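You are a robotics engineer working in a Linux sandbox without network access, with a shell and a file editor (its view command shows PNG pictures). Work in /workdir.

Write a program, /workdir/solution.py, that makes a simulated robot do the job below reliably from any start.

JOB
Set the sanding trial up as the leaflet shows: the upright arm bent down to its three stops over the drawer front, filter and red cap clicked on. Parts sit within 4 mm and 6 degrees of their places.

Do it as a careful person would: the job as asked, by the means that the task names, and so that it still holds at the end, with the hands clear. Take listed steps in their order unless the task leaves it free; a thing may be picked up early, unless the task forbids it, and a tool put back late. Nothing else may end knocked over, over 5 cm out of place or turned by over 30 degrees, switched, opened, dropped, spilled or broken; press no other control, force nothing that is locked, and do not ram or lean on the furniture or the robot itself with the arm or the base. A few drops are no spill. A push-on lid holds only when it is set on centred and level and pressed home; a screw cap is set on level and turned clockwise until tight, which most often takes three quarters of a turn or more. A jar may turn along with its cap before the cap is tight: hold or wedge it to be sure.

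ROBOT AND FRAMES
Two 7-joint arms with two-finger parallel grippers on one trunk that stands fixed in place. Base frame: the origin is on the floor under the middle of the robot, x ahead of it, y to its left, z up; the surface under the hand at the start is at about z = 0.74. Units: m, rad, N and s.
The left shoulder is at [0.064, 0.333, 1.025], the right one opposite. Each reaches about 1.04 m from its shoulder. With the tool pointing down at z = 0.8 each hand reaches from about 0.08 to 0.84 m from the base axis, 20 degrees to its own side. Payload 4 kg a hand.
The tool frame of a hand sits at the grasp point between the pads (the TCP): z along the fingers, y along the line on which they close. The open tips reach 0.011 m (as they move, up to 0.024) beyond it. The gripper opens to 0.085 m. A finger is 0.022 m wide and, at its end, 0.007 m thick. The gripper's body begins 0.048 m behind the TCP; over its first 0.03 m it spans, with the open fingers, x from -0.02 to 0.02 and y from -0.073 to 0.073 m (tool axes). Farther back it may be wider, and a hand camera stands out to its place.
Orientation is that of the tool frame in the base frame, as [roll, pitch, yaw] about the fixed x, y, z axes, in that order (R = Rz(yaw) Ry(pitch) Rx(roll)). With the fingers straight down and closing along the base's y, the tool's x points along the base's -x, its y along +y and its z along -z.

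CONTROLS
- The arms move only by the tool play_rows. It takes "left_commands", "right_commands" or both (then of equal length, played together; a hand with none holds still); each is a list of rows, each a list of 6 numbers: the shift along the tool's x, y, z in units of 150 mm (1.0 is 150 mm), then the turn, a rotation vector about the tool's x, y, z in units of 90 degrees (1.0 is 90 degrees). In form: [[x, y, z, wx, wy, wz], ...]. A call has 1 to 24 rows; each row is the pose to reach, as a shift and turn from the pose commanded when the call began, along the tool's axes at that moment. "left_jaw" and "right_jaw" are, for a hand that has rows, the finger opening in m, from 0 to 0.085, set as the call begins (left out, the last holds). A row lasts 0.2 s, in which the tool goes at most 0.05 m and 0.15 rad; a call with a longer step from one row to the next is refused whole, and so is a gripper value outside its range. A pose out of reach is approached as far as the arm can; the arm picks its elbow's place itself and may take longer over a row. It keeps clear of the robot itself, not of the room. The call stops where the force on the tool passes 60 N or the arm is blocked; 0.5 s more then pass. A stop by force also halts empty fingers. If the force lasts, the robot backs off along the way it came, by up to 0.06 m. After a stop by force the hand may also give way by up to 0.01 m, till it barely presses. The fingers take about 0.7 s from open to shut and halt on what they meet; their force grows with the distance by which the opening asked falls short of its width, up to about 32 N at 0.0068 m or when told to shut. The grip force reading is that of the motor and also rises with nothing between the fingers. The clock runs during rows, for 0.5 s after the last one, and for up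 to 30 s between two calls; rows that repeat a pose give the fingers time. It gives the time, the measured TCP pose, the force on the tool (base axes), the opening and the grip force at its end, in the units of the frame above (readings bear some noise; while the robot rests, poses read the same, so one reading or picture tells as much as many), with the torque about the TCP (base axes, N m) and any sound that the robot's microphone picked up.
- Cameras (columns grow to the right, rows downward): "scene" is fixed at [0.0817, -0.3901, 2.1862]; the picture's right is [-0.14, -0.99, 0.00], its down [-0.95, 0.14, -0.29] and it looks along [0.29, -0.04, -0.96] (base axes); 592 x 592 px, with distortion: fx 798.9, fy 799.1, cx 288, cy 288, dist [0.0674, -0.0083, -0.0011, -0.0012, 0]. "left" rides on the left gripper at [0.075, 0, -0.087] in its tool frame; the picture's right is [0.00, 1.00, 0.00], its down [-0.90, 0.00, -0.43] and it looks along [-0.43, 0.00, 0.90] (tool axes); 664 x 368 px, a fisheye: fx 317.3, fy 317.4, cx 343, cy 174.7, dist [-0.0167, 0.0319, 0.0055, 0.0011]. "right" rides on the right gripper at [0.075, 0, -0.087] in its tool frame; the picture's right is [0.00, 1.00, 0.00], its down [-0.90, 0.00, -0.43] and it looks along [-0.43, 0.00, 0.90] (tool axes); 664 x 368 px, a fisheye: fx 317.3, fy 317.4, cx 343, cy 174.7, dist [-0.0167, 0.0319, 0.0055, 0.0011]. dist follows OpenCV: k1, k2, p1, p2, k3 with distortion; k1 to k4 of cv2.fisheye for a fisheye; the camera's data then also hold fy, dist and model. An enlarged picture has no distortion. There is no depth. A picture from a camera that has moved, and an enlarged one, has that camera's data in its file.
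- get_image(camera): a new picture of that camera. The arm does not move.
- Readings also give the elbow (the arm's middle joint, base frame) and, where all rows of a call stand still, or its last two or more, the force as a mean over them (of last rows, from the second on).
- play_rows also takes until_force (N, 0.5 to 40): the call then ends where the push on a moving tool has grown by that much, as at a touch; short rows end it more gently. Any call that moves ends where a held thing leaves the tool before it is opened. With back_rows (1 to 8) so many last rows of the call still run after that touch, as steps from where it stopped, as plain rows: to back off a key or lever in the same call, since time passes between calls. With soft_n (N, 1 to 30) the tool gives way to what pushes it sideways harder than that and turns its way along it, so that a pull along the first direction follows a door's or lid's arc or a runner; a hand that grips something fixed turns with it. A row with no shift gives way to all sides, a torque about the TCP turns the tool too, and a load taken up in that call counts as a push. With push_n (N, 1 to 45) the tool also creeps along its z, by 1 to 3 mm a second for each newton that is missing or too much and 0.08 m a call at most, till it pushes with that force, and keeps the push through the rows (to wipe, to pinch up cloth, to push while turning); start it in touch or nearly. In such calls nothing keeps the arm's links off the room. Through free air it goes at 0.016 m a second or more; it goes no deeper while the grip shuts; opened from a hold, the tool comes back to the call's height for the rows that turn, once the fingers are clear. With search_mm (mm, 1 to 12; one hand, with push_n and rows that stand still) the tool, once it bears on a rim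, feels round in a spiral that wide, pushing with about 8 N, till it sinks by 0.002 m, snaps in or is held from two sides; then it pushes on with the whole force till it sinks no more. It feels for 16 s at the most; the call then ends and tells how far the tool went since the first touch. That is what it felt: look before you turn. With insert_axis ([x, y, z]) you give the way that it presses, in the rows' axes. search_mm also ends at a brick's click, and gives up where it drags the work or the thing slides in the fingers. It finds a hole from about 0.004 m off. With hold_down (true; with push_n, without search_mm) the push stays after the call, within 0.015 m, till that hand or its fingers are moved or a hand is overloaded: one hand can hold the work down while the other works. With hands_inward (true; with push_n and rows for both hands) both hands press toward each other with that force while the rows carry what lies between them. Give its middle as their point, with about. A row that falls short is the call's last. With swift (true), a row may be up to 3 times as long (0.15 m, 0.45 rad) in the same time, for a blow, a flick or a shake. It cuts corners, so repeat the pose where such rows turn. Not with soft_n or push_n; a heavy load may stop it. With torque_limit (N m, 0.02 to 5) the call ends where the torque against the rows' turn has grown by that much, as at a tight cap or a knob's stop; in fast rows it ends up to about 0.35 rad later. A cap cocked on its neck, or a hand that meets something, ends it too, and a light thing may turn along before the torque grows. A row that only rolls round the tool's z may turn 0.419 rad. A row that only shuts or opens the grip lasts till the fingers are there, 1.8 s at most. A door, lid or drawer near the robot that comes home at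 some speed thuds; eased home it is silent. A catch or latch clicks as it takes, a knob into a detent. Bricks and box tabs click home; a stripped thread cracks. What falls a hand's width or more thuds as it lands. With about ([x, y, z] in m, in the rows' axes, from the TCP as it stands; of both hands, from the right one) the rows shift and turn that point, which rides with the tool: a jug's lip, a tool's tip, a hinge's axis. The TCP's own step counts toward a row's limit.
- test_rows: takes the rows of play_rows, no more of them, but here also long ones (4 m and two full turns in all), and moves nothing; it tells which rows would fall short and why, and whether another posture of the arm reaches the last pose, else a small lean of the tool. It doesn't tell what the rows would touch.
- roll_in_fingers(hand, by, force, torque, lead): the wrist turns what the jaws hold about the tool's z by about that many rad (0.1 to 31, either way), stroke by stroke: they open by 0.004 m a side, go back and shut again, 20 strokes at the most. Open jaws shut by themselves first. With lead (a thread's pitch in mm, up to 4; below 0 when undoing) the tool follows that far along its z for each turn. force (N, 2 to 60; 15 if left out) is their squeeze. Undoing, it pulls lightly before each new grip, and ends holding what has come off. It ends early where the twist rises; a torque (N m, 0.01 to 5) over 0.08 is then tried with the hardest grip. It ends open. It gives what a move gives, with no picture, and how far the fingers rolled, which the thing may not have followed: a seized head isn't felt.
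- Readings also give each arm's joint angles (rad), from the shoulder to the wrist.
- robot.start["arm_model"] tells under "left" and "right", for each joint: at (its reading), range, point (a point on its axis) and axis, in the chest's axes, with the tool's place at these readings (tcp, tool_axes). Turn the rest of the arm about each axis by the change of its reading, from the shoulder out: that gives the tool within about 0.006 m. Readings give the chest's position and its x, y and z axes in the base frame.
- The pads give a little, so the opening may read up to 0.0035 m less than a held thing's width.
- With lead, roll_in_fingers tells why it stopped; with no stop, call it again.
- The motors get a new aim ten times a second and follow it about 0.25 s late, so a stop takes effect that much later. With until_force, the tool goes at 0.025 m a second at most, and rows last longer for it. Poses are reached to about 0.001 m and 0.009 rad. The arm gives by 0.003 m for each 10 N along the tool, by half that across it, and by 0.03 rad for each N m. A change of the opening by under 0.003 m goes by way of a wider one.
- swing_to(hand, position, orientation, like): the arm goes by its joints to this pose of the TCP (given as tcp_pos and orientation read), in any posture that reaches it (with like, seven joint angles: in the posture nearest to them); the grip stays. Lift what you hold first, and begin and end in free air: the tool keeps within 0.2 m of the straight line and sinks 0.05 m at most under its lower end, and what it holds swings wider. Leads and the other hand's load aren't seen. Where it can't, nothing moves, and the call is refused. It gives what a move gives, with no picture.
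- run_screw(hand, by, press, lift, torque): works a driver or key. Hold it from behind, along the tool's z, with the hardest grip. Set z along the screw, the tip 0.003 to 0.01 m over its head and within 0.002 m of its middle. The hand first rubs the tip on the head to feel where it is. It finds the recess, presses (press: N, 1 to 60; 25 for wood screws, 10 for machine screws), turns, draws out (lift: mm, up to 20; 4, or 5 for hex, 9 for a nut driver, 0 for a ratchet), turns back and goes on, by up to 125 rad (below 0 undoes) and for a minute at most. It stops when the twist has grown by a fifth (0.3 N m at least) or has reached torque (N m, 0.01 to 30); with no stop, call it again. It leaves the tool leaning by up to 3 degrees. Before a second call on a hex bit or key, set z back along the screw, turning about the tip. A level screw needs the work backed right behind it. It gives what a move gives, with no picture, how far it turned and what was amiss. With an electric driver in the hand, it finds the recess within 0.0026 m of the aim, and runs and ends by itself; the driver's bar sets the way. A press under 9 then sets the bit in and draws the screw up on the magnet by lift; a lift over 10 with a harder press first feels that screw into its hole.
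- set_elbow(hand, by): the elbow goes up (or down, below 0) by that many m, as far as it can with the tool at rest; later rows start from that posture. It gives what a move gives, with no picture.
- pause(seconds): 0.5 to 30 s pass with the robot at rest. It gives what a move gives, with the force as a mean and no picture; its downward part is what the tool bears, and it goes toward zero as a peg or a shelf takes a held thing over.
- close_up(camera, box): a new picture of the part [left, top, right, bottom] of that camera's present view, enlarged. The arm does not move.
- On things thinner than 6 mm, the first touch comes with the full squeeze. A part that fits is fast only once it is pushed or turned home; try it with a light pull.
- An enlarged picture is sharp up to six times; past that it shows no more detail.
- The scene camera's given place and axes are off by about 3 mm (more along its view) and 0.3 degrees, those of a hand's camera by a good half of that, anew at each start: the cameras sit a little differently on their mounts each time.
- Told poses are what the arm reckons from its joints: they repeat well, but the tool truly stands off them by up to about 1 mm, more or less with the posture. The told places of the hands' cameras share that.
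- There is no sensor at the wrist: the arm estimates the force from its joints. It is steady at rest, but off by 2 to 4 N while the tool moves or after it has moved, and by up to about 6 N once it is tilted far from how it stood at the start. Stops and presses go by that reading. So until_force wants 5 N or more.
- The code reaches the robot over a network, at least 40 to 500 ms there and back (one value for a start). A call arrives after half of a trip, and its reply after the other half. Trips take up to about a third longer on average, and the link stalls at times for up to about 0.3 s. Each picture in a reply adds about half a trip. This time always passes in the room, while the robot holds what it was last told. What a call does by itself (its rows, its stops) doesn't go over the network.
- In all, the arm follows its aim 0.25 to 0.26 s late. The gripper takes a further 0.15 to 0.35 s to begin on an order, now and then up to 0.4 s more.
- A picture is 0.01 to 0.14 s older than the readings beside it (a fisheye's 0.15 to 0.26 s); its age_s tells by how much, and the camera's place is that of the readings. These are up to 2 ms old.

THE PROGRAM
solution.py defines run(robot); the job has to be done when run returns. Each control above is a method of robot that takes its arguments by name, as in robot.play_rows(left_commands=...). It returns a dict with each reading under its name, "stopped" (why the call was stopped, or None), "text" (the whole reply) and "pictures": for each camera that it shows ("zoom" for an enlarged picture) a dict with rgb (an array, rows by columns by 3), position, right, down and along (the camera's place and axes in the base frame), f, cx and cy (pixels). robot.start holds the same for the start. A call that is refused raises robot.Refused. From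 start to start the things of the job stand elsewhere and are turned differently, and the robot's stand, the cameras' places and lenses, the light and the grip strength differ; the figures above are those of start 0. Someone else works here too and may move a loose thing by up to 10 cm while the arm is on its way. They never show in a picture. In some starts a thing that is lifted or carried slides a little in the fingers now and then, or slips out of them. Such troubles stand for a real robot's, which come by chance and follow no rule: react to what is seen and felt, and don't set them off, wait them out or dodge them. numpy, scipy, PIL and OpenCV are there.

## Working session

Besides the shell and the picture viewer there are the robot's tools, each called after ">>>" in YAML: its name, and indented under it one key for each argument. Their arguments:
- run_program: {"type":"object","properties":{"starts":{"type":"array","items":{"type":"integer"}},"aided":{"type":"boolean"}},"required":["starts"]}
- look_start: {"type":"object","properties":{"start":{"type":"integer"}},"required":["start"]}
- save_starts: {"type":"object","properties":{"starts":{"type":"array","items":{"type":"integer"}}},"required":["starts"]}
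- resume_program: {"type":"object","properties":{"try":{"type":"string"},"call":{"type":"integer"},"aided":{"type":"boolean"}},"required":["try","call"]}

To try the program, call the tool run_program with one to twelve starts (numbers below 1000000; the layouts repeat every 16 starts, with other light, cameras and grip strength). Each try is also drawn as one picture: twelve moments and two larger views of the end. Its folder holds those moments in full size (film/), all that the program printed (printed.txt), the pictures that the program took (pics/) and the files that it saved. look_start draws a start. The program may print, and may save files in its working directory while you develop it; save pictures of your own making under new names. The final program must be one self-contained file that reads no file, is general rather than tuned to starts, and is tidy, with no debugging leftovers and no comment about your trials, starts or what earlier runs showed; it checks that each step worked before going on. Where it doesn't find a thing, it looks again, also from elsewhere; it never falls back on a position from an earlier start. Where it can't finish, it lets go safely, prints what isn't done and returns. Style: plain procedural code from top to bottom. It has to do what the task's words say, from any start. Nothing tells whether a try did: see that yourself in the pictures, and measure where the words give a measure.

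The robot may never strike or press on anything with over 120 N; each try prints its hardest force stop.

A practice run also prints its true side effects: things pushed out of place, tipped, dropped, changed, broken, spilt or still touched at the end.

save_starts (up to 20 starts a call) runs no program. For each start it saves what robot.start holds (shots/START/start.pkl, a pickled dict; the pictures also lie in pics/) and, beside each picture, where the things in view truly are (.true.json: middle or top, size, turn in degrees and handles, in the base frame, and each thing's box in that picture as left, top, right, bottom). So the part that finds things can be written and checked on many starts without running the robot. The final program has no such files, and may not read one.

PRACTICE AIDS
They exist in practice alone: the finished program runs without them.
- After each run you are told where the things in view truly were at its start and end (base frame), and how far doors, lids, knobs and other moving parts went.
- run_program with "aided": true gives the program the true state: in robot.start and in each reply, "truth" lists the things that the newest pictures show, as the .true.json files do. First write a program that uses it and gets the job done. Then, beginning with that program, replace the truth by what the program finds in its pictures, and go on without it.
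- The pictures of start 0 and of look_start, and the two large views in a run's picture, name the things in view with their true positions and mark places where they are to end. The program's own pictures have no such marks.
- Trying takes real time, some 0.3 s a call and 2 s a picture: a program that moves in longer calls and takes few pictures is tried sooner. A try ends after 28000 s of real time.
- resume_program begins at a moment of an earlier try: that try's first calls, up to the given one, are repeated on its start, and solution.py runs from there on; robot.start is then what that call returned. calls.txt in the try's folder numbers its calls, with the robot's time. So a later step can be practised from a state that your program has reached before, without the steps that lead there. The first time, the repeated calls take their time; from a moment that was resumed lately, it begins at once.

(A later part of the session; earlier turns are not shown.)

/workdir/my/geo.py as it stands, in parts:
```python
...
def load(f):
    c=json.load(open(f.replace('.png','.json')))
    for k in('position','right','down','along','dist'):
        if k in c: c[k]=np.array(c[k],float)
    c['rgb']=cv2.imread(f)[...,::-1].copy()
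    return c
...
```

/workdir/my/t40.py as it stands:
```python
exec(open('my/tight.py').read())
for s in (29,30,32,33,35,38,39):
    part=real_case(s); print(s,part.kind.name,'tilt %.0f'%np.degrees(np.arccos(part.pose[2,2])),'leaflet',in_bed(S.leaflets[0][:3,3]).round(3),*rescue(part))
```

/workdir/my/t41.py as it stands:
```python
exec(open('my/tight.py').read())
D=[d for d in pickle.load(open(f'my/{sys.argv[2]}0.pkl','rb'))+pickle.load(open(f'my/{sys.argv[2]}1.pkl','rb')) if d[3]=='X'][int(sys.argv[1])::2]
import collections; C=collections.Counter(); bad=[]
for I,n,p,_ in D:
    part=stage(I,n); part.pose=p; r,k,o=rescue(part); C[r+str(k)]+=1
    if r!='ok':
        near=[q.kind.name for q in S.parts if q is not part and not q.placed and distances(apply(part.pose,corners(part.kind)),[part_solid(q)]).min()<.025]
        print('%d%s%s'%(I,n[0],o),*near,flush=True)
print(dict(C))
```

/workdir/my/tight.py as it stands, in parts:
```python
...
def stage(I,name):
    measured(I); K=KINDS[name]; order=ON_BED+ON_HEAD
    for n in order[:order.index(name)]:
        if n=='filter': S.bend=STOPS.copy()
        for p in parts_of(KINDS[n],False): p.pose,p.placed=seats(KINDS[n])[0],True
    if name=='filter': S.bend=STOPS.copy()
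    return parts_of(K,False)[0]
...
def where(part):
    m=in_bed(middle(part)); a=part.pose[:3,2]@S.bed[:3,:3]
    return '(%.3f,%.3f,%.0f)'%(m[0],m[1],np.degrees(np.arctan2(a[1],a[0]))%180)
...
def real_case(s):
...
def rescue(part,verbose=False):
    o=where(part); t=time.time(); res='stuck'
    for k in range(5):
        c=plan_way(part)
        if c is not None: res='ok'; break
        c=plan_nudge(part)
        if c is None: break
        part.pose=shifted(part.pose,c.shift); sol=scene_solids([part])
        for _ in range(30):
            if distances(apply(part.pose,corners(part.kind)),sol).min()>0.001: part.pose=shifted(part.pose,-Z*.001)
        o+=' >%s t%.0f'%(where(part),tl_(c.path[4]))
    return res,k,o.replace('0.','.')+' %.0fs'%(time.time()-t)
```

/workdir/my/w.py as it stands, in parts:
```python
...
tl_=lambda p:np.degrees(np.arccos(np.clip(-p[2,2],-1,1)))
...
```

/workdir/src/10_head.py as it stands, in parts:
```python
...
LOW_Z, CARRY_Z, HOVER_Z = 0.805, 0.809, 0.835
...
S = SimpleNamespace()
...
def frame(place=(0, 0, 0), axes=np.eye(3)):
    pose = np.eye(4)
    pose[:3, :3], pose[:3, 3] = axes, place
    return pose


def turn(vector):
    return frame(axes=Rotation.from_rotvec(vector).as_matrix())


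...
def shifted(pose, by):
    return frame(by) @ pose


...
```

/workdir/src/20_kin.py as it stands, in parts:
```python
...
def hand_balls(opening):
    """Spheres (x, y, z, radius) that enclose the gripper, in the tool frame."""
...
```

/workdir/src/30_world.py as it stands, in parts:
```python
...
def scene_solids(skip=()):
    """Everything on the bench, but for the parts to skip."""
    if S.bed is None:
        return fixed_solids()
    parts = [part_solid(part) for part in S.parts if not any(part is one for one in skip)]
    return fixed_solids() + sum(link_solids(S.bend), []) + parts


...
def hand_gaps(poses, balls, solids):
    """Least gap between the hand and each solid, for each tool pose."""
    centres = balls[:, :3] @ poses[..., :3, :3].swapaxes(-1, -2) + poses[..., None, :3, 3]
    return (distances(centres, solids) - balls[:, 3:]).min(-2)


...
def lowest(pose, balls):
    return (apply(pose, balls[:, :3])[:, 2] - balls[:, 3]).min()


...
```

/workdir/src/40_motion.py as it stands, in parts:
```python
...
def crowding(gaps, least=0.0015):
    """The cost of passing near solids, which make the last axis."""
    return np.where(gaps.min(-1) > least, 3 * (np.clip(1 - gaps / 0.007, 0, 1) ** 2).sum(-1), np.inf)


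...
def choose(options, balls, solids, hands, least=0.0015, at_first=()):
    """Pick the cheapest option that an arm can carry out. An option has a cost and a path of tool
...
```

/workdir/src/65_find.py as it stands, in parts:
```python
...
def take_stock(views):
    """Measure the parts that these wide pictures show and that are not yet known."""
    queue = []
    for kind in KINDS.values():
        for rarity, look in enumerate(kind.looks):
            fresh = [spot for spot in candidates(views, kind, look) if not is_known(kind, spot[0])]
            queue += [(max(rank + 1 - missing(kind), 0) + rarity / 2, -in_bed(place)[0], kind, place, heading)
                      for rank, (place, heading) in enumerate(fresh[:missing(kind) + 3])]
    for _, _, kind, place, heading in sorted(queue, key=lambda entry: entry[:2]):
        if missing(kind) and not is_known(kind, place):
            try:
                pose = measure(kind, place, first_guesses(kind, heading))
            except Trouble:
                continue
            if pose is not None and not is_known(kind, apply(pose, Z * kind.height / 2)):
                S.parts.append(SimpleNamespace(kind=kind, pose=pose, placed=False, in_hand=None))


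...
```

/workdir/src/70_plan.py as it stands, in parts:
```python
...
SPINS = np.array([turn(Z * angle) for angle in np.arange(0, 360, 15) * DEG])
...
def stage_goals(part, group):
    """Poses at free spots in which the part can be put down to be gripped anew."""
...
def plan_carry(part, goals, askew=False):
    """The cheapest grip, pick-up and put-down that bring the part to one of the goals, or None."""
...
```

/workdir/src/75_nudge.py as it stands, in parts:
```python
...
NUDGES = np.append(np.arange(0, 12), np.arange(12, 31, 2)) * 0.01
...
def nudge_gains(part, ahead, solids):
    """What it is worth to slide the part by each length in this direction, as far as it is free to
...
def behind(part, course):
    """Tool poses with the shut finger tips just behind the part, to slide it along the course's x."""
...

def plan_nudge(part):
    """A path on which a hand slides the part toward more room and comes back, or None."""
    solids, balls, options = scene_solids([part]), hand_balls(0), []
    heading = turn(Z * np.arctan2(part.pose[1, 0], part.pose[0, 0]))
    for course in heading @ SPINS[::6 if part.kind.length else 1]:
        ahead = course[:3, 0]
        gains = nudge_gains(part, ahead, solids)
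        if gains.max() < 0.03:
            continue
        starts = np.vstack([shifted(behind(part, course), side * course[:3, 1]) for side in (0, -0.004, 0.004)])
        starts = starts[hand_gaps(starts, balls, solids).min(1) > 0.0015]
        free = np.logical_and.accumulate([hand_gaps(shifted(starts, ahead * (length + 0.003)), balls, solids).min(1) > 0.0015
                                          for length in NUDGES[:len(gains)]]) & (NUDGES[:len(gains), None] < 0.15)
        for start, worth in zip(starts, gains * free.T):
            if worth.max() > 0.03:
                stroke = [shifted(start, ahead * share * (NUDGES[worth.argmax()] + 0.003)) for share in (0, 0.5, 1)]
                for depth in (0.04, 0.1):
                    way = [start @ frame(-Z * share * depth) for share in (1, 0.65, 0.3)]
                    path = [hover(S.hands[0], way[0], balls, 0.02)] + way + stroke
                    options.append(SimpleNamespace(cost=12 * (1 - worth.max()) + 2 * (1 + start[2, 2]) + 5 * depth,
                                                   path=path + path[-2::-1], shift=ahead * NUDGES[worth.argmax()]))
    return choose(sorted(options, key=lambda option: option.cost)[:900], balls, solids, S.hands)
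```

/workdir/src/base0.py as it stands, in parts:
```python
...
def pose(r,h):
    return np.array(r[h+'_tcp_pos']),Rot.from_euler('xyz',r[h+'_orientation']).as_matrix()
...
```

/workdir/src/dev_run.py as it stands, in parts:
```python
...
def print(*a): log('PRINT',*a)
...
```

```bash
cd /workdir && python3 - <<'E'
def sub(p,a,b):
    s=open(p).read(); assert s.count(a)==1,(p,a); open(p,'w').write(s.replace(a,b))
s=open('src/75_nudge.py').read(); i=s.index('def plan_nudge')
open('src/75_nudge.py','w').write(s[:i]+'''def nudge_options(part, course, solids, least):
    """Paths on which the shut finger tips slide the part along the course's x and come back."""
    ahead, balls, options = course[:3, 0], hand_balls(0), []
    gains = nudge_gains(part, ahead, solids)[:14]
    if gains.max() < 0.03 or ahead @ part.nudged < -0.5:
        return []
    starts = np.vstack([shifted(behind(part, course), side * course[:3, 1]) for side in (0, -0.004, 0.004)])
    starts = starts[hand_gaps(starts, balls, solids).min(1) > least]
    strokes = (NUDGES[:len(gains), None] + 0.003) * ahead
    free = np.logical_and.accumulate([hand_gaps(shifted(starts, by), balls, solids).min(1) > least for by in strokes])
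    for start, worth in zip(starts, gains * free.T):
        for depth in (0.04, 0.1) if worth.max() > 0.03 else ():
            way = [start @ frame(-Z * share * depth) for share in (1, 0.65, 0.3, 0)]
            stroke = [shifted(start, share * strokes[worth.argmax()]) for share in (0.5, 1)]
            path = [shifted(way[0], Z * max(0.02, HOVER_Z - lowest(way[0], balls)))] + way + stroke
            options.append(SimpleNamespace(cost=12 * (1 - worth.max()) + 2 * (1 + start[2, 2]) + 5 * depth,
                                           path=path + path[-2::-1], ahead=ahead))
    return options


def plan_nudge(part, least):
    """The best nudge toward more room on which the hand keeps at least this gap, or None."""
    solids = scene_solids([part])
    courses = turn(Z * np.arctan2(part.pose[1, 0], part.pose[0, 0])) @ SPINS[::6 if part.kind.length else 1]
    options = sum((nudge_options(part, course, solids, least) for course in courses), [])
    return choose(sorted(options, key=lambda option: option.cost)[:900], hand_balls(0), solids, S.hands, least)


''')
sub('src/65_find.py','placed=False, in_hand=None))','placed=False, in_hand=None, nudged=0 * X))')
s=open('my/tight.py').read()
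s=s.replace("c=plan_nudge(part)\n","c=plan_nudge(part,.0015) or plan_nudge(part,-.002)\n").replace("part.pose=shifted(part.pose,c.shift);","part.nudged=c.ahead; part.pose=shifted(part.pose,(c.path[6]-c.path[4])[:3,3]-.003*c.ahead);").replace("o=where(part); t=","part.nudged=0*X; o=where(part); t=")
open('my/tight.py','w').write(s)
E
export OMP_NUM_THREADS=1 OPENBLAS_NUM_THREADS=1; (timeout 560 python3 -u my/t41.py 0 hard > /tmp/a1.txt 2>&1 & timeout 560 python3 -u my/t41.py 1 hard > /tmp/a2.txt 2>&1; wait); cat /tmp/a1.txt /tmp/a2.txt; python3 my/t40.py
```

```text
4d(.161,.029,27) >(.157,-.041,27) t33 >(.161,-.060,27) t33 >(.158,-.110,27) t47 32s
14c(.083,.156,98) >(.053,.159,98) t30 8s
{'ok1': 12, 'stuck3': 1, 'ok3': 1, 'ok2': 2, 'stuck1': 1}
4d(.159,.073,177) 9s filter
4d(.168,.061,111) 9s filter
10d(.159,.142,154) 9s filter dog dog
14f(.087,-.003,127) 5s
3c(.064,.143,56) 8s
11r(.021,.125,0) >(.001,.125,0) t47 >(-.019,.125,0) t47 18s
{'ok1': 11, 'stuck0': 5, 'stuck2': 1}
29 ring tilt 37 leaflet [-0.021  0.229  0.74 ] ok 0 (.347,.118,5) 0s
30 ring tilt 0 leaflet [-0.076  0.179  0.74 ] stuck 1 (.092,.149,180) >(.032,.149,180) t30 7s
32 dog tilt 88 leaflet [-0.089  0.184  0.74 ] ok 1 (.292,.144,112) >(.288,.154,112) t64 7s
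33 dog tilt 90 leaflet [-0.063  0.205  0.74 ] ok 0 (.396,.053,113) 0s
35 ring tilt 0 leaflet [-0.09   0.168  0.74 ] ok 0 (.356,.099,0) 1s
38 ring tilt 0 leaflet [-0.041  0.2    0.74 ] ok 1 (.086,.157,180) >(.057,.164,180) t15 4s
39 fence tilt 180 leaflet [-0.046  0.217  0.74 ] ok 1 (-.256,.011,178) >(-.260,-.109,178) t15 16s
```

```bash
cd /workdir && cat > my/t44.py <<'E'
exec(open('my/tight.py').read())
crowding.__defaults__=(-.002,); choose.__defaults__=(-.002,())
def tr(part,tag):
    c=plan_carry(part, stage_goals(part, [frame(axes=S.bed[:3, :3].T @ part.pose[:3, :3])]), askew=True)
    print(tag,where(part),c and 't%.0f %.1f'%(tl_(c.pick.path[2]),c.total),end='; ',flush=True)
tr(real_case(30),'30')
for I,n,p,_ in pickle.load(open('my/hard0.pkl','rb'))+pickle.load(open('my/hard1.pkl','rb')):
    part=stage(I,n); part.pose=p; tr(part,f'{I}{n[0]}')
E
export OMP_NUM_THREADS=1 OPENBLAS_NUM_THREADS=1; timeout 560 python3 my/t44.py | sed 's/0\././g'
```

```text
30 (.092,.149,180) None; 0d (.040,.186,82) t15 1.5; 0r (-.107,.151,0) t30 12.6; 2d (.059,.110,163) t15 18.8; 2r (.101,.149,0) None; 4d (.161,.029,27) t30 16.8; 4d (.138,-.014,120) t33 14.1; 4d (.132,.139,172) t22 22.8; 4d (.159,.073,177) None; 4d (.115,-.141,60) t15 7.6; 4d (.168,.061,111) t30 14.9; 6d (.131,.168,31) t18 12.5; 6d (.128,.175,9) t26 2.1; 8d (.174,.053,10) t33 11.2; 10d (.159,.142,154) t15 14.3; 10r (.059,.149,0) t15 1.1; 12d (.083,.110,68) t15 11.4; 12d (.100,.116,157) t45 14.8; 12r (.240,.286,0) t45 15.5; 12c (.065,.141,104) t30 1.8; 14d (.009,.152,11) t0 1.5; 14d (.152,.206,46) t30 11.5; 14f (.087,-.003,127) t33 15.1; 14c (.083,.156,98) t26 16.8; 1r (.029,.129,0) None; 3d (.193,.140,34) t15 15.9; 3c (.064,.143,56) t15 11.8; 5d (.067,.186,31) t4 13.3; 5r (.043,.173,0) t15 1.1; 5c (.067,.185,138) t0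 5.6; 7d (.087,.109,76) t30 13.2; 9d (.102,-.013,78) t33 13.5; 9d (.107,-.013,84) t33 14.0; 11d (.215,.140,117) t15 11.9; 11r (.021,.125,0) None; 
```

```bash
cd /workdir && wc -l src/*.py && cat mk.sh dev.sh && cat src/10_head.py src/15_kinds.py
```

```text
   108 src/10_head.py
    79 src/15_kinds.py
   138 src/20_kin.py
   134 src/30_world.py
   264 src/40_motion.py
   135 src/50_cam.py
   143 src/55_look.py
   187 src/60_fit.py
   136 src/65_find.py
   217 src/70_plan.py
    74 src/75_nudge.py
   223 src/80_handle.py
    66 src/85_bend.py
   115 src/90_main.py
    56 src/base0.py
    26 src/dev_collect.py
    21 src/dev_drop.py
    37 src/dev_log.py
    45 src/dev_push.py
    57 src/dev_run.py
    21 src/dev_stock.py
    18 src/kin0.py
  2300 total
#!/bin/bash
# usage: mk.sh [dev file ...]
cd /workdir; cat src/[0-9]*.py "$@" > solution.py; python3 -c "import ast;ast.parse(open('/workdir/solution.py').read())"
#!/bin/bash
cd /workdir; ./mk.sh src/dev_log.py src/dev_run.py "$@"
"""Sets the sanding trial up as its leaflet shows.

Order of work: back fence, four bench dogs, drawer front, the model arm bent to its three
stops, dust filter, two ring weights, keeper cap.

Poses are 4 x 4 matrices in the base frame. Fixed measures of the kit are given in the bed's
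frame: origin on the floor under the middle of the bed, x toward the model arm, y toward the
leaflet, z up. A part's own frame has z pointing up when the part is in its place.
"""
from types import SimpleNamespace

import cv2
import numpy as np
from scipy.optimize import least_squares
from scipy.sparse.csgraph import dijkstra
from scipy.spatial.transform import Rotation

HANDS = ("left", "right")
X, Y, Z = np.eye(3)
DEG = np.pi / 180

TABLE_Z, BOARD_Z, BLOCK_Z, BED_Z = 0.740, 0.752, 0.766, 0.770
TABLE_CORNER = (-0.405, -0.200)
FENCE_HOLES = np.array([[-0.095, 0.008, BED_Z], [0.005, 0.008, BED_Z]])
DOG_HOLES = np.array([[0.039, -0.030, BED_Z], [-0.129, -0.030, BED_Z],
                      [0.005, -0.068, BED_Z], [-0.095, -0.068, BED_Z]])
BED_HOLES = np.vstack([FENCE_HOLES, DOG_HOLES])
BLOCK_HOLES = np.array([[0.195, -0.100, BLOCK_Z], [0.240, -0.100, BLOCK_Z], [0.195, -0.055, BLOCK_Z],
                        [0.240, -0.055, BLOCK_Z], [-0.290, -0.050, BLOCK_Z], [-0.290, 0.050, BLOCK_Z]])
NEST = np.array([-0.045, -0.030, BED_Z])

# The model arm: its lowest pivot, the lengths of its two links and its three stops; the foot of
# the filter's port and of the post in the head's frame, and their lengths.
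SHOULDER = np.array([0.122, 0.0, 0.802])
LINKS = (0.145, 0.125)
STOPS = np.array([20, 90, 70]) * DEG
PORT, PORT_LENGTH = np.array([0.055, 0.0, 0.060]), 0.012
POST, POST_LENGTH = np.array([0.0, 0.0, -0.024]), 0.037

# All that lies on the bench stays under LOW_Z. Empty hands travel above HOVER_Z; a part is carried
# as low as CARRY_Z, so that it cannot fall far.
LOW_Z, CARRY_Z, HOVER_Z = 0.805, 0.809, 0.835

# What the program knows about the robot and the bench.
S = SimpleNamespace()


class Trouble(Exception):
    """An attempt at a step did not work out."""


class Stuck(Trouble):
    """There is no point in another attempt."""


# ---------------------------------------------------------------- poses

def frame(place=(0, 0, 0), axes=np.eye(3)):
    pose = np.eye(4)
    pose[:3, :3], pose[:3, 3] = axes, place
    return pose


def turn(vector):
    return frame(axes=Rotation.from_rotvec(vector).as_matrix())


def apply(pose, points):
    return np.asarray(points) @ pose[:3, :3].T + pose[:3, 3]


def shifted(pose, by):
    return frame(by) @ pose


def unit(vectors):
    return vectors / (np.linalg.norm(vectors, axis=-1, keepdims=True) + 1e-12)


def turn_between(first, second):
    """Rotation vector, in the first pose's axes, that leads to the second pose."""
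    return Rotation.from_matrix(first[:3, :3].T @ second[:3, :3]).as_rotvec()


def between(first, second, share):
    pose = first @ turn(share * turn_between(first, second))
    pose[:3, 3] += share * (second[:3, 3] - first[:3, 3])
    return pose


def tool_axes(yaw, pitch=0.0):
    """Fingers down with the camera on the side of yaw; a positive pitch raises the camera."""
    return turn(Z * yaw) @ turn(X * np.pi) @ turn(Y * pitch)


def on_bed(*points):
    return apply(S.bed, np.squeeze(points))


def in_bed(points):
    return apply(np.linalg.inv(S.bed), points)


def tip_reach(opening):
    """How far the finger tips stand out beyond the TCP."""
    return np.sqrt(0.0571 ** 2 - (opening / 2 - 0.0049) ** 2) - 0.0328


# ---------------------------------------------------------------- the loose parts

def circle(radius, count=24, z=0.0):
    angles = np.arange(count) * 2 * np.pi / count
    return np.column_stack([radius * np.cos(angles), radius * np.sin(angles), np.full(count, z)])


def turned(*profile):
    """Corner points of a round body with these (radius, height) steps."""
    return np.vstack([circle(radius, 36, z) for radius, z in profile])


def squared(*profile):
    """Corner points of a square body with these (half length, half width, height) steps."""
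    return np.array([(a * x, b * y, z) for x, y, z in profile for a in (-1, 1) for b in (-1, 1)])


PIN = turned((0.004, 0), (0.004, -0.012), (0.0023, -0.014))

# For each kind of part:
#   length (0 if round), width, height: its body's measures
#   looks: how it may show from above, as (colour, height of that patch, least and most square mm)
#   pieces, colour: convex pieces whose outlines are fitted, and their colour
#   marks: the pins or the hole on its underside
#   waist: the range of heights at which the fingers may pinch it
#   slide: how far above its seat it is let go, to slide home between its guides
KINDS = {kind.name: kind for kind in (
    SimpleNamespace(name="fence", count=1, length=0.14, width=0.016, height=0.014,
                    looks=[("orange", 0.757, 1100, 4500)], colour="orange",
                    pieces=[squared((0.07, 0.008, 0), (0.07, 0.008, 0.0116), (0.0678, 0.0056, 0.014))],
                    marks=[PIN + X * 0.05, PIN - X * 0.05], waist=(0.001, 0.012), slide=0.003, clicks=False),
    SimpleNamespace(name="dog", count=4, length=0, width=0.016, height=0.014,
                    looks=[("orange", 0.756, 70, 800)], colour="orange",
                    pieces=[turned((0.008, 0), (0.008, 0.011), (0.0057, 0.014))],
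                    marks=[PIN], waist=(0, 0.011), slide=0.005, clicks=False),
    SimpleNamespace(name="drawer front", count=1, length=0.15, width=0.058, height=0.018,
                    looks=[("cream", 0.766, 4500, 13000)], colour="white",
                    pieces=[squared((0.075, 0.029, 0.018))],
                    marks=[], waist=(0.004, 0.018), slide=0.006, clicks=False),
    SimpleNamespace(name="filter", count=1, length=0, width=0.031, height=0.05,
                    looks=[("black", 0.795, 200, 2200), ("cream", 0.765, 450, 1400)], colour="black",
                    pieces=[turned((0.015, 0.0445), (0.015, 0.05)), turned((0.0155, 0), (0.0155, 0.011))],
                    marks=[], waist=(0.03, 0.05), slide=0, clicks=True),
    SimpleNamespace(name="ring", count=2, length=0, width=0.036, height=0.012,
                    looks=[("gold", 0.754, 300, 3000)], colour="gold",
                    pieces=[turned((0.018, 0.0003), (0.018, 0.0117))],
                    marks=[], waist=(0, 0.012), slide=0.002, clicks=False),
    SimpleNamespace(name="cap", count=1, length=0, width=0.018, height=0.018,
                    looks=[("red", 0.759, 90, 900)], colour="red",
                    pieces=[turned((0.0089, 0), (0.0089, 0.015), (0.0056, 0.018))],
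                    marks=[turned((0.0046, 0))], waist=(0, 0.015), slide=0, clicks=True))}
ON_BED, ON_HEAD = ("fence", "dog", "drawer front"), ("filter", "ring", "cap")


def middle(part):
    return apply(part.pose, Z * part.kind.height / 2)


def eye_catcher(kind, pose):
    """The point of the part, in its own frame, at which it seems to lie when seen from above."""
    return Z * (kind.height / 2 + (kind.pieces[0][:, 2].mean() - kind.height / 2) * pose[2, 2])


def corners(kind):
    """Points all over a part, pins included."""
    body = np.vstack(kind.pieces + [kind.pieces[0] * [1, 1, 0]])
    if kind.length:
        body = np.vstack([body * [share, 1, 1] for share in np.linspace(0, 1, 6)])
    return np.vstack([body[::1 if kind.length else 3]] + [mark[::6] for mark in kind.marks])


def parts_of(kind, placed):
    return [part for part in S.parts if part.kind is kind and part.placed == placed]


def forget(part):
    S.parts = [one for one in S.parts if one is not part]
```

```bash
cd /workdir && cat src/70_plan.py
```

```text
# ---------------------------------------------------------------- planning a carry

PLAY = 0.007
SPINS = np.array([turn(Z * angle) for angle in np.arange(0, 360, 15) * DEG])
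STAGE_SPOTS = [(-0.045, -0.03, BED_Z), (-0.1, 0.055, BED_Z), (0.0, 0.055, BED_Z), (0.085, -0.065, BED_Z),
               (-0.215, -0.07, BOARD_Z), (-0.215, 0.0, BOARD_Z), (-0.215, 0.07, BOARD_Z), (0.215, 0.04, BOARD_Z),
               (0.33, -0.06, TABLE_Z)]


def stack_height():
    return KINDS["ring"].height * len(parts_of(KINDS["ring"], True))


def engagement(kind):
    """How far the part slides between or on its guides, down to its seat."""
    if kind.name in ("ring", "cap"):
        return POST_LENGTH - stack_height()
    return PORT_LENGTH if kind.name == "filter" else 0.014


def seats(kind):
    """The places where the next part of this kind belongs."""
    head = link_frames(STOPS)[2]
    if kind.name == "fence":
        places = [on_bed(FENCE_HOLES.mean(0))]
    elif kind.name == "dog":
        places = [hole for hole in on_bed(DOG_HOLES)
                  if all(np.linalg.norm(dog.pose[:3, 3] - hole) > 0.01 for dog in parts_of(kind, True))]
    elif kind.name == "drawer front":
        places = [on_bed(NEST)]
    elif kind.name == "filter":
        places = [apply(head, PORT)]
    else:
        places = [apply(head, POST - Z * stack_height())]
    return np.array([frame(place, S.bed[:3, :3]) for place in places])


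def final_goals(kind):
    """Poses in which to let go of the part."""
    return frame(Z * kind.slide) @ (seats(kind)[:, None] @ SPINS[::12 if kind.length else 1]).reshape(-1, 4, 4)


def attitudes(kind):
    """The ways in which the part can rest on the bench, in groups, the nearest to upright first."""
    quarter = np.pi / 2
    if kind.name == "fence":
        return [[turn(Y * quarter), turn(-Y * quarter)], [turn(X * quarter), turn(-X * quarter), turn(X * np.pi)]]
    if kind.name in ("drawer front", "ring"):
        return [[np.eye(4)]]
    groups = [[np.eye(4)], [turn(Y * quarter), turn(Y * quarter) @ turn(Z * np.pi)]]
    return groups[1:] if kind.name == "dog" else groups


def stage_goals(part, group):
    """Poses at free spots in which the part can be put down to be gripped anew."""
    points, solids, poses = corners(part.kind), scene_solids([part]), []
    for spot in on_bed(STAGE_SPOTS):
        for axes in (frame(axes=S.bed[:3, :3]) @ SPINS[:, None] @ np.array(group)).reshape(-1, 4, 4):
            pose = axes @ frame(-Z * part.kind.height / 2)
            pose = shifted(pose, spot - Z * apply(pose, points)[:, 2].min())
            under = apply(pose, points) * [1, 1, 0] + Z * spot[2]
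            if (distances(under + Z * 0.012, solids).min() > 0.0115
                    and np.mean(distances(under, solids).min(1) < 0.001) > 0.9):
                poses.append(pose)
    return np.reshape(poses, (-1, 4, 4))


def stances(part):
    """Poses in which the part may be taken to lie, with their costs: a round part at any spin,
    the fence also a little rolled, since the closing fingers roll it."""
    if not part.kind.length:
        return part.pose @ SPINS, np.zeros(len(SPINS))
    rolls = np.array([0, -6, 6, -11, 11, -16, 16] if part.kind.name == "fence" else [0])
    about = frame(Z * part.kind.height / 2)
    return np.array([part.pose @ about @ turn(X * roll * DEG) @ np.linalg.inv(about) for roll in rolls]), 0.07 * abs(rolls)


def pinches(kind, askew):
    """(cost, frame, pitch) for the ways to pinch a part; the fingers close along the frame's y.
    A round part may be taken askew where it only has to be lifted out of a tight spot."""
    waist = Z * np.mean(kind.waist)
    if not kind.length:
        return [(skew / 45 + 4 * abs(np.sin(2 * skew * DEG)), frame(waist) @ turn(X * side * skew * DEG), pitch)
                for skew in (range(0, 91, 15) if askew else [0]) for side in ((1, -1) if skew % 90 else (1,))
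                for pitch in np.arange(-180, 180, 15) * DEG]
    if kind.name == "drawer front":
        return [(0, frame(waist) @ spin, pitch * DEG) for spin in SPINS[::12] for pitch in (-15, 0, 15)]
    return [(25 * abs(x), frame(waist + X * x) @ turn(X * roll) @ spin, pitch)
            for x in (0, -0.025, 0.025) for roll in np.arange(0, 360, 45) * DEG for spin in SPINS[::12]
            for pitch in np.arange(-75, 76, 15) * DEG]


def awkwardness(hand, poses, steepest=0.7):
    """The cost of the tool leaning, of one finger standing lower than the other, and of a long reach."""
    tilt, slope = np.arccos(np.clip(-poses[..., 2, 2], -1, 1)), np.abs(poses[..., 2, 1])
    spare = spare_reach(hand, poses @ frame(-Z * 0.022))
    costs = (tilt / (45 * DEG)) ** 2 + 6 * slope + 60 * np.maximum(0.04 - spare, 0)
    return np.where((tilt < 82 * DEG) & (slope < steepest) & (spare > 0.008), costs, np.inf)


def jaw_balls(width):
    """The hand, both opened round a thing of this width and shut on it."""
    shut = hand_balls(width - 0.003)
    return np.vstack([hand_balls(width + PLAY), shut[shut[:, 3] == 0]])


def grips(hand, part, goals, solids, askew):
    """Ways to hold the part that suit both where it lies and one of the goals, the cheapest first."""
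    kind, solids, found = part.kind, np.array(solids), []
    sideways, depth = np.reshape(np.meshgrid(np.arange(-8, 9, 2), np.arange(-5, 13)), (2, -1)) * 1e-3
    lying = stances(part)
    steepest = 0.7 if askew or kind.name == "drawer front" else 0.3
    for cost, pinch, pitch in pinches(kind, askew):
        hold = pinch @ tool_axes(0, pitch)
        span = apply(np.linalg.inv(hold), np.vstack(kind.pieces + kind.marks * (not kind.length)))[:, 1]
        hold, width = hold @ frame(Y * (span.min() + span.max()) / 2), np.ptp(span)
        ends = [(poses @ hold, costs + awkwardness(hand, poses @ hold, steepest))
                for poses, costs in (lying, (goals, 0))]
        if any(np.isinf(costs).all() for _, costs in ends):
            continue
        balls, reach = jaw_balls(width), tip_reach(width)
        line = np.linspace(-0.5, 0.5, 15)[:, None] * np.ptp(kind.waist) * hold[2, :3]
        cover = (ramp(0.011 - np.abs(line[:, :1] - sideways), 0, 0.002) * ramp(depth - line[:, 2:], -0.0005, 0.001)).mean(0)
        keep = (cover > (0.3 if np.ptp(line[:, 1]) < 1e-4 else 0.8)) & (depth < line[:, 2].max() + 0.006)
        offsets = np.array([frame([x, 0, z - reach]) for x, z in zip(sideways[keep], depth[keep])])
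        own = cost - 4 * np.log(cover[keep]) + (sideways[keep] / 0.006) ** 2 - 40 * depth[keep]
        totals = own.copy()
        for poses, costs in ends:
            gaps = hand_gaps(poses @ frame(-Z * reach), balls, solids)
            rank = np.argsort(costs + crowding(gaps + 0.004, -0.006))[:10]
            near = gaps[rank].min(0) < max(0.025, gaps[rank].min() + 0.001)
            totals += (costs[rank, None] + crowding(hand_gaps(poses[rank, None] @ offsets, balls, solids[near]))).min(0)
        best = np.argmin(totals)
        in_hand = np.linalg.inv(hold @ offsets[best])
        palm = balls[balls[:, 3] > 0.01]
        room = np.linalg.norm(apply(in_hand, corners(kind))[:, None] - palm[:, :3], axis=2) - palm[:, 3]
        if np.isfinite(totals[best]) and room.min() > -0.002:
            found.append(SimpleNamespace(total=totals[best], cost=own[best], in_hand=in_hand, width=width))
    return sorted(found, key=lambda grip: grip.total)


def hover(hand, pose, balls, rise, up=Z, level=HOVER_Z):
    """The pose raised into free air; at a long reach it also comes a little toward the shoulder."""
    inward = -unit(wrist_lines(hand, pose[None])[0][0] * [1, 1, 0]) * (spare_reach(hand, pose[None])[0] < 0.03)
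    return shifted(pose, (up / up[2] + 0.2 * inward) * max(rise, level - lowest(pose, balls)))


def grip_options(hand, kind, grip, poses, costs, loaded_first, slants=(0,)):
    """For each pose of the part, the tool's path: in along its own axis and straight up with the
    part, or the other way round."""
    balls = hand_balls(grip.width + PLAY)
    loaded = np.vstack([balls, load_balls(SimpleNamespace(kind=kind, in_hand=grip.in_hand))])
    tools = poses @ np.linalg.inv(grip.in_hand)
    options = []
    for pose, there, cost in zip(poses, tools, costs + awkwardness(hand, tools)):
        for slant in slants if np.isfinite(cost) else ():
            up = (1 - slant) * Z - slant * there[:3, 2]
            back, lifted = there @ frame(-Z * 0.035), shifted(there, up * 0.03)
            path = [hover(hand, back, balls, 0.025, up), back, there, lifted,
                    hover(hand, lifted, loaded, engagement(kind) - 0.005, up, CARRY_Z)]
            options.append(SimpleNamespace(cost=cost + slant, pose=pose, path=path[::-1] if loaded_first else path))
    return options


def plan_carry(part, goals, askew=False):
    """The cheapest grip, pick-up and put-down that bring the part to one of the goals, or None."""
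    if not len(goals):
        return None
    solids, best = scene_solids([part]), None
    for hand in S.hands:
        for grip in grips(hand, part, goals, solids, askew)[:24]:
            if best is not None and grip.total > best.total - 2.0:
                break
            balls = jaw_balls(grip.width)
            pick = choose(grip_options(hand, part.kind, grip, *stances(part), False, (0, 0.6, 1) if askew else (0,)), balls, solids, [hand])
            put = pick and choose(grip_options(hand, part.kind, grip, goals, 0, True), balls, solids, [hand])
            if put and (best is None or grip.cost + pick.total + put.total < best.total):
                best = SimpleNamespace(total=grip.cost + pick.total + put.total, hand=hand, grip=grip,
                                       pick=pick, put=put, goals=goals, final=False)
    return best


def plan_ahead(part, regrips):
    """The first carry on a way to the part's seat on which it is put down so many times."""
    if not regrips:
        carry = plan_carry(part, final_goals(part.kind))
        if carry is not None:
            carry.final = True
        return carry
    for group in attitudes(part.kind):
        goals = stage_goals(part, group)
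        for _ in range(6):
            carry = plan_carry(part, goals)
            if carry is None:
                break
            staged = SimpleNamespace(**{**vars(part), "pose": carry.put.pose})
            known, S.parts = S.parts, [staged if one is part else one for one in S.parts]
            onward = plan_ahead(staged, regrips - 1)
            S.parts = known
            if onward is not None:
                carry.goals = carry.put.pose[None]
                return carry
            alike = goals[:, :3, 2] @ carry.put.pose[:3, 2] > np.cos(40 * DEG)
            near = np.linalg.norm(goals[:, :3, 3] - carry.put.pose[:3, 3], axis=1) < 0.2
            goals = goals[~(alike & near)]
    return None


def plan_way(part):
    """The next carry for the part: toward its seat, else just as it lies to a free spot, else None."""
    for regrips in range(3):
        carry = plan_ahead(part, regrips)
        if carry is not None:
            return carry
    return plan_carry(part, stage_goals(part, [frame(axes=S.bed[:3, :3].T @ part.pose[:3, :3])]), askew=True)
```

```bash
cd /workdir && cat src/75_nudge.py src/80_handle.py
```

```text
# ---------------------------------------------------------------- planning a nudge out of a tight spot

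NUDGES = np.append(np.arange(0, 12), np.arange(12, 31, 2)) * 0.01
LEANS = np.array([turn(X * side) @ turn(Y * lean) @ spin @ tool_axes(0) for spin in SPINS[::6]
                  for side in np.arange(-60, 61, 15) * DEG for lean in np.arange(-60, 61, 15) * DEG])


def roominess(part, shifts, solids):
    """How freely a hand could pinch the part after each of these shifts, from 0 to 1."""
    kind, heading = part.kind, np.arctan2(part.pose[1, 0], part.pose[0, 0])
    width = kind.width if kind.length else max(kind.width, kind.height)
    tips = middle(part) * [1, 1, 0] + Z * (apply(part.pose, corners(kind))[:, 2].min() + 0.009)
    tools = np.array([shifted(tool_axes(heading + yaw, pitch), tips) @ frame(-Z * tip_reach(width))
                      for yaw in np.arange(0, 360, 180 if kind.length else 30) * DEG for pitch in (-0.5, 0, 0.5)])
    return np.array([ramp(hand_gaps(shifted(tools, shift), hand_balls(width + PLAY), solids).min(1), -0.015, 0.003).mean()
                     for shift in shifts])


def nudge_gains(part, ahead, solids):
    """What it is worth to slide the part by each length in this direction, as far as it is free to
    go, if only as a first stretch. A step down counts against it, and so does the table's edge."""
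    shifts = NUDGES[:, None] * ahead
    body = apply(part.pose, corners(part.kind))
    core = middle(part) + 0.75 * (body - middle(part))
    shifts = shifts[np.logical_and.accumulate((distances(core + shifts[:, None], solids).min((1, 2)) > 0) | (NUDGES < 0.005))]
    under = (middle(part) + shifts) * [1, 1, 0] + Z * (body[:, 2].min() + 0.001)
    falls = (distances(under[:, None] - np.arange(40)[:, None] * Z * 0.001, solids).min(2) > 0).sum(1).clip(2) * 0.001 - 0.002
    edge = (in_bed(under)[:, :2] - TABLE_CORNER).min(1)
    worth = roominess(part, shifts - falls[:, None] * Z, solids) - 12 * falls - 15 * np.maximum(0.09 - edge, 0)
    rates = (worth - worth[0]) / np.maximum(NUDGES[:len(worth)], 0.01) - 0.5
    return NUDGES[:len(worth)] * np.maximum.accumulate(rates[::-1])[::-1]


def behind(part, course):
    """Tool poses with the shut finger tips just behind the part, to slide it along the course's x."""
    body = apply(course.T @ part.pose, corners(part.kind))
    balls = hand_balls(0)
    x, y, z = np.moveaxis(balls[:, :3] @ LEANS[:, :3, :3].swapaxes(1, 2), 2, 0)
    lift = body[:, 2].min() + 0.0035 - (z - balls[:, 3]).min(1)
    low = z - balls[:, 3] + lift[:, None] < body[:, 2].max()
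    poses = LEANS.copy()
    poses[:, :3, 3] = np.column_stack([body[:, 0].min() - 0.003 - np.where(low, x + balls[:, 3], -1).max(1),
                                       apply(course.T, middle(part))[1] - (y * low).sum(1) / low.sum(1), lift])
    return course @ poses


def nudge_options(part, course, solids, least):
    """Paths on which the shut finger tips slide the part along the course's x and come back."""
    ahead, balls, options = course[:3, 0], hand_balls(0), []
    gains = nudge_gains(part, ahead, solids)[:14]
    if gains.max() < 0.03 or ahead @ part.nudged < -0.5:
        return []
    starts = np.vstack([shifted(behind(part, course), side * course[:3, 1]) for side in (0, -0.004, 0.004)])
    starts = starts[hand_gaps(starts, balls, solids).min(1) > least]
    strokes = (NUDGES[:len(gains), None] + 0.003) * ahead
    free = np.logical_and.accumulate([hand_gaps(shifted(starts, by), balls, solids).min(1) > least for by in strokes])
    for start, worth in zip(starts, gains * free.T):
        for depth in (0.04, 0.1) if worth.max() > 0.03 else ():
            way = [start @ frame(-Z * share * depth) for share in (1, 0.65, 0.3, 0)]
            stroke = [shifted(start, share * strokes[worth.argmax()]) for share in (0.5, 1)]
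            path = [shifted(way[0], Z * max(0.02, HOVER_Z - lowest(way[0], balls)))] + way + stroke
            options.append(SimpleNamespace(cost=12 * (1 - worth.max()) + 2 * (1 + start[2, 2]) + 5 * depth,
                                           path=path + path[-2::-1], ahead=ahead))
    return options


def plan_nudge(part, least):
    """The best nudge toward more room on which the hand keeps at least this gap, or None."""
    solids = scene_solids([part])
    courses = turn(Z * np.arctan2(part.pose[1, 0], part.pose[0, 0])) @ SPINS[::6 if part.kind.length else 1]
    options = sum((nudge_options(part, course, solids, least) for course in courses), [])
    return choose(sorted(options, key=lambda option: option.cost)[:900], hand_balls(0), solids, S.hands, least)


# ---------------------------------------------------------------- checking a part

def glance(hand, kind, pose, prior, wide_prior=None):
    """The part's pose refitted to one close view from where the hand is, or None if it isn't there.
    A fit close to the given pose is preferred unless one farther off is clearly better."""
    view = close_up(hand, apply(pose, corners(kind)), 0.015)
    near = fit_pose([view], kind, pose, (0.002, 0.0015, 0.001, 0.001), prior)[0]
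    far = fit_pose([view], kind, pose, (0.006, 0.004, 0.003, 0.002, 0.001, 0.001), wide_prior or prior)[0]
    pose = far if support(view, kind, far) > 1.4 * support(view, kind, near) else near
    return pose if support(view, kind, pose) > 0.35 else None


def apart(kind, first, second):
    """How far the ends of a part's axis lie apart in two poses."""
    ends = np.array([X, -X]) * kind.length / 2 if kind.length else np.array([Z * kind.height, 0 * Z])
    return np.linalg.norm(apply(first, ends) - apply(second, ends), axis=1).max()


def lose(part, why):
    """Give up what is known about the part, and the attempt with it."""
    forget(part)
    raise Trouble(f"the {part.kind.name} {why}")


def seen_in_place(hand, part):
    """Whether a close view from where the hand is shows the top of a placed part where it belongs."""
    top = SimpleNamespace(**{**vars(part.kind), "pieces": part.kind.pieces[:1]})
    prior = near_pose(part.pose, middle(part), np.eye(3), [0.001, 0.001, 0.001], [0.02] * 3)
    seen = glance(hand, top, part.pose, prior)
    return seen is not None and apart(part.kind, seen, part.pose) < 0.0025


def doubtful(parts):
    """Those of the placed parts that none of three views shows in place."""
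    origins = []
    while parts and len(origins) < 3:
        tops = [apply(part.pose, Z * part.kind.height) for part in parts]
        hand = go_look(tops, [0.22, 0.28, 0.33], 35 * DEG, origins)
        origins.append(camera_pose(hand)[:3, 3])
        parts = [part for part in parts if not seen_in_place(hand, part)]
    return parts


def find_again(part):
    """Measure a part anew about where it was let go."""
    heading = np.arctan2(part.pose[1, 0], part.pose[0, 0])
    guesses = [frame(axes=part.pose[:3, :3])] + first_guesses(part.kind, heading)
    S.last_seen = middle(part)
    pose = measure(part.kind, apply(part.pose, eye_catcher(part.kind, part.pose)), guesses, [part])
    if pose is None:
        lose(part, "has not stayed where it was let go")
    if not part.placed or apart(part.kind, pose, part.pose) > 0.003:
        part.pose, part.placed = pose, False


def check_places(parts):
    """See that the parts are in their places; one that isn't counts as loose again."""
    parts = doubtful(parts)
    if parts and S.bend.any():
        bend_joint(2)
        parts = doubtful(parts)
    for part in parts:
        find_again(part)


# ---------------------------------------------------------------- handling a part

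def feel_to(hand, goal, force=7):
    """Move gently toward the pose, up to a touch. Returns how far short of it the tool ends."""
    glide(hand, goal, 0.005, until_force=force)
    return np.linalg.norm(tool(hand)[:3, 3] - goal[:3, 3])


def leave(hand):
    """Take the hand back into free air by the way noted for that."""
    way, S.way_out[hand] = S.way_out[hand], []
    if way:
        glide(hand, way, 0.02)


def pick_up(part, carry):
    hand, kind, path = carry.hand, part.kind, carry.pick.path
    S.last_seen = middle(part)
    travel(hand, carry.pick.posture)
    set_jaw(hand, carry.grip.width + PLAY)
    S.way_out[hand] = path[:1]
    settle(hand, path[1], 0.02)
    twist = [0.005, 0.005, 0.05 * kind.length + 0.005]
    seen = glance(hand, kind, part.pose, near_pose(part.pose, middle(part), np.eye(3), [0.01, 0.01, 0.0003], twist))
    if seen is None or apart(kind, seen, part.pose) > 0.006:
        lose(part, "is no longer where it was")
    path = seen @ np.linalg.inv(part.pose) @ np.array(path)
    settle(hand, path[1])
    S.way_out[hand] = [path[1], path[0]]
    if feel_to(hand, path[2]) > 0.002:
        lose(part, "could not be reached")
    narrowest = carry.grip.width if kind.length else min(carry.grip.width, kind.width, kind.height)
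    set_jaw(hand, max(narrowest - 0.009, 0))
    S.pinched = opening_of(hand)
    if not (carry.grip.width if carry.final else narrowest) - 0.006 < S.pinched < carry.grip.width + 0.002:
        set_jaw(hand, carry.grip.width + PLAY)
        lose(part, "is not between the fingers")
    part.in_hand = carry.grip.in_hand
    S.held[hand], S.way_out[hand] = part, list(path[3:])
    measure_hold(hand, np.cross(Z, path[2][:3, 1]))
    leave(hand)
    check_grip(hand)


def check_grip(hand):
    part = S.held[hand]
    if opening_of(hand) < S.pinched - 0.004:
        S.held[hand] = None
        lose(part, "slipped out of the fingers")
    S.last_seen = tool(hand)[:3, 3]


def measure_hold(hand, loose):
    """Refit how the part sits in the fingers, where it is likeliest to be off along the loose
    direction. Returns how far that is from what was thought, or None if it cannot be made out."""
    part, pose = S.held[hand], tool(hand)
    thought = pose @ part.in_hand
    pinch = apply(pose, Z * (tip_reach(S.pinched) - 0.004))
    across = unit(np.cross(pose[:3, 1], loose))
    axes = np.column_stack([across, pose[:3, 1], np.cross(across, pose[:3, 1])])
    seen = glance(hand, part.kind, thought, near_pose(thought, pinch, axes, [0.0002, 0.0003, 0.001], 0.012),
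                  near_pose(thought, pinch, axes, [0.001, 0.0003, 0.003], [0.01, 0.05, 0.01]))
    check_grip(hand)
    if seen is None:
        return None
    part.in_hand = np.linalg.inv(pose) @ seen
    return apart(part.kind, thought, seen)


def bring(hand, goals):
    """Carry the held part above one of the goals. Returns that goal, the tool's path to it, and
    whether the part was seen to sit in the fingers as that path needs."""
    part = S.held[hand]
    grip = SimpleNamespace(width=S.pinched + 0.002)
    for _ in range(3):
        grip.in_hand = part.in_hand
        put = choose(grip_options(hand, part.kind, grip, goals, 0, True), jaw_balls(grip.width),
                     scene_solids([part]), [hand], least=0.0005)
        if put is None:
            raise Trouble(f"the {part.kind.name} cannot be put down as it is held")
        travel(hand, put.posture)
        check_grip(hand)
        slid = measure_hold(hand, Z)
        if slid is None or slid < 0.003:
            break
    path = put.pose @ np.linalg.inv(part.in_hand) @ np.linalg.inv(put.path[2]) @ np.array(put.path)
    return put.pose, path, slid is not None and slid < 0.003


def let_go(hand, path):
    """Open the fingers and draw them back to the last pose but one of the path."""
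    set_jaw(hand, S.pinched + 0.002 + PLAY)
    S.held[hand], S.way_out[hand] = None, [path[4]]
    glide(hand, tool(hand) @ np.linalg.inv(path[2]) @ path[3], 0.01)


def set_down(hand, goals):
    """Put the held part down at a free spot, and measure how it has come to rest."""
    part = S.held[hand]
    goal, path, _ = bring(hand, goals)
    S.way_out[hand] = [path[1], path[0]]
    settle(hand, shifted(path[2], Z * 0.015), 0.02)
    feel_to(hand, shifted(path[2], -Z * 0.001), 5)
    let_go(hand, path)
    part.pose = goal
    leave(hand)
    find_again(part)


def push_down(hand, force, **options):
    down = (-Z @ tool(hand)[:3, :3]).tolist()
    note(S.robot.play_rows(**{hand + "_commands": [[0] * 6] * 10}, push_n=force, insert_axis=down, **options))


def is_home(hand, kind, home):
    check_grip(hand)
    return S.clicked if kind.clicks else tool(hand)[2, 3] - home[2, 3] < 0.003


def insert(hand, kind, home):
    """Lower the held part until the tool is at the home pose: gently, then with a push, then
    feeling round for the way in. Returns whether the part went in."""
    settle(hand, shifted(home, Z * (engagement(kind) - kind.slide + 0.009)), 0.02)
    S.clicked = False
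    feel_to(hand, home)
    if not is_home(hand, kind, home):
        push_down(hand, 20 if kind.clicks else 13)
    if not is_home(hand, kind, home):
        push_down(hand, 20 if kind.clicks else 9, search_mm=4)
    if is_home(hand, kind, home):
        return True
    if kind.clicks and tool(hand)[2, 3] - home[2, 3] < 0.006:
        push_down(hand, 35)
        return S.clicked or tool(hand)[2, 3] - home[2, 3] < 0.001
    return False


def seat(hand):
    """Put the held part in its place, and see that it is there."""
    part = S.held[hand]
    for _ in range(2):
        goal, path, sits_well = bring(hand, final_goals(part.kind))
        if not sits_well:
            raise Trouble(f"the {part.kind.name} does not sit well in the fingers")
        S.way_out[hand] = [path[1], path[0]]
        if insert(hand, part.kind, path[2]):
            break
        leave(hand)
    else:
        raise Trouble(f"the {part.kind.name} did not go in")
    let_go(hand, path)
    part.pose, part.placed = shifted(goal, -Z * part.kind.slide), True
    seen = seen_in_place(hand, part)
    leave(hand)
    if not seen:
        check_places([part])
```

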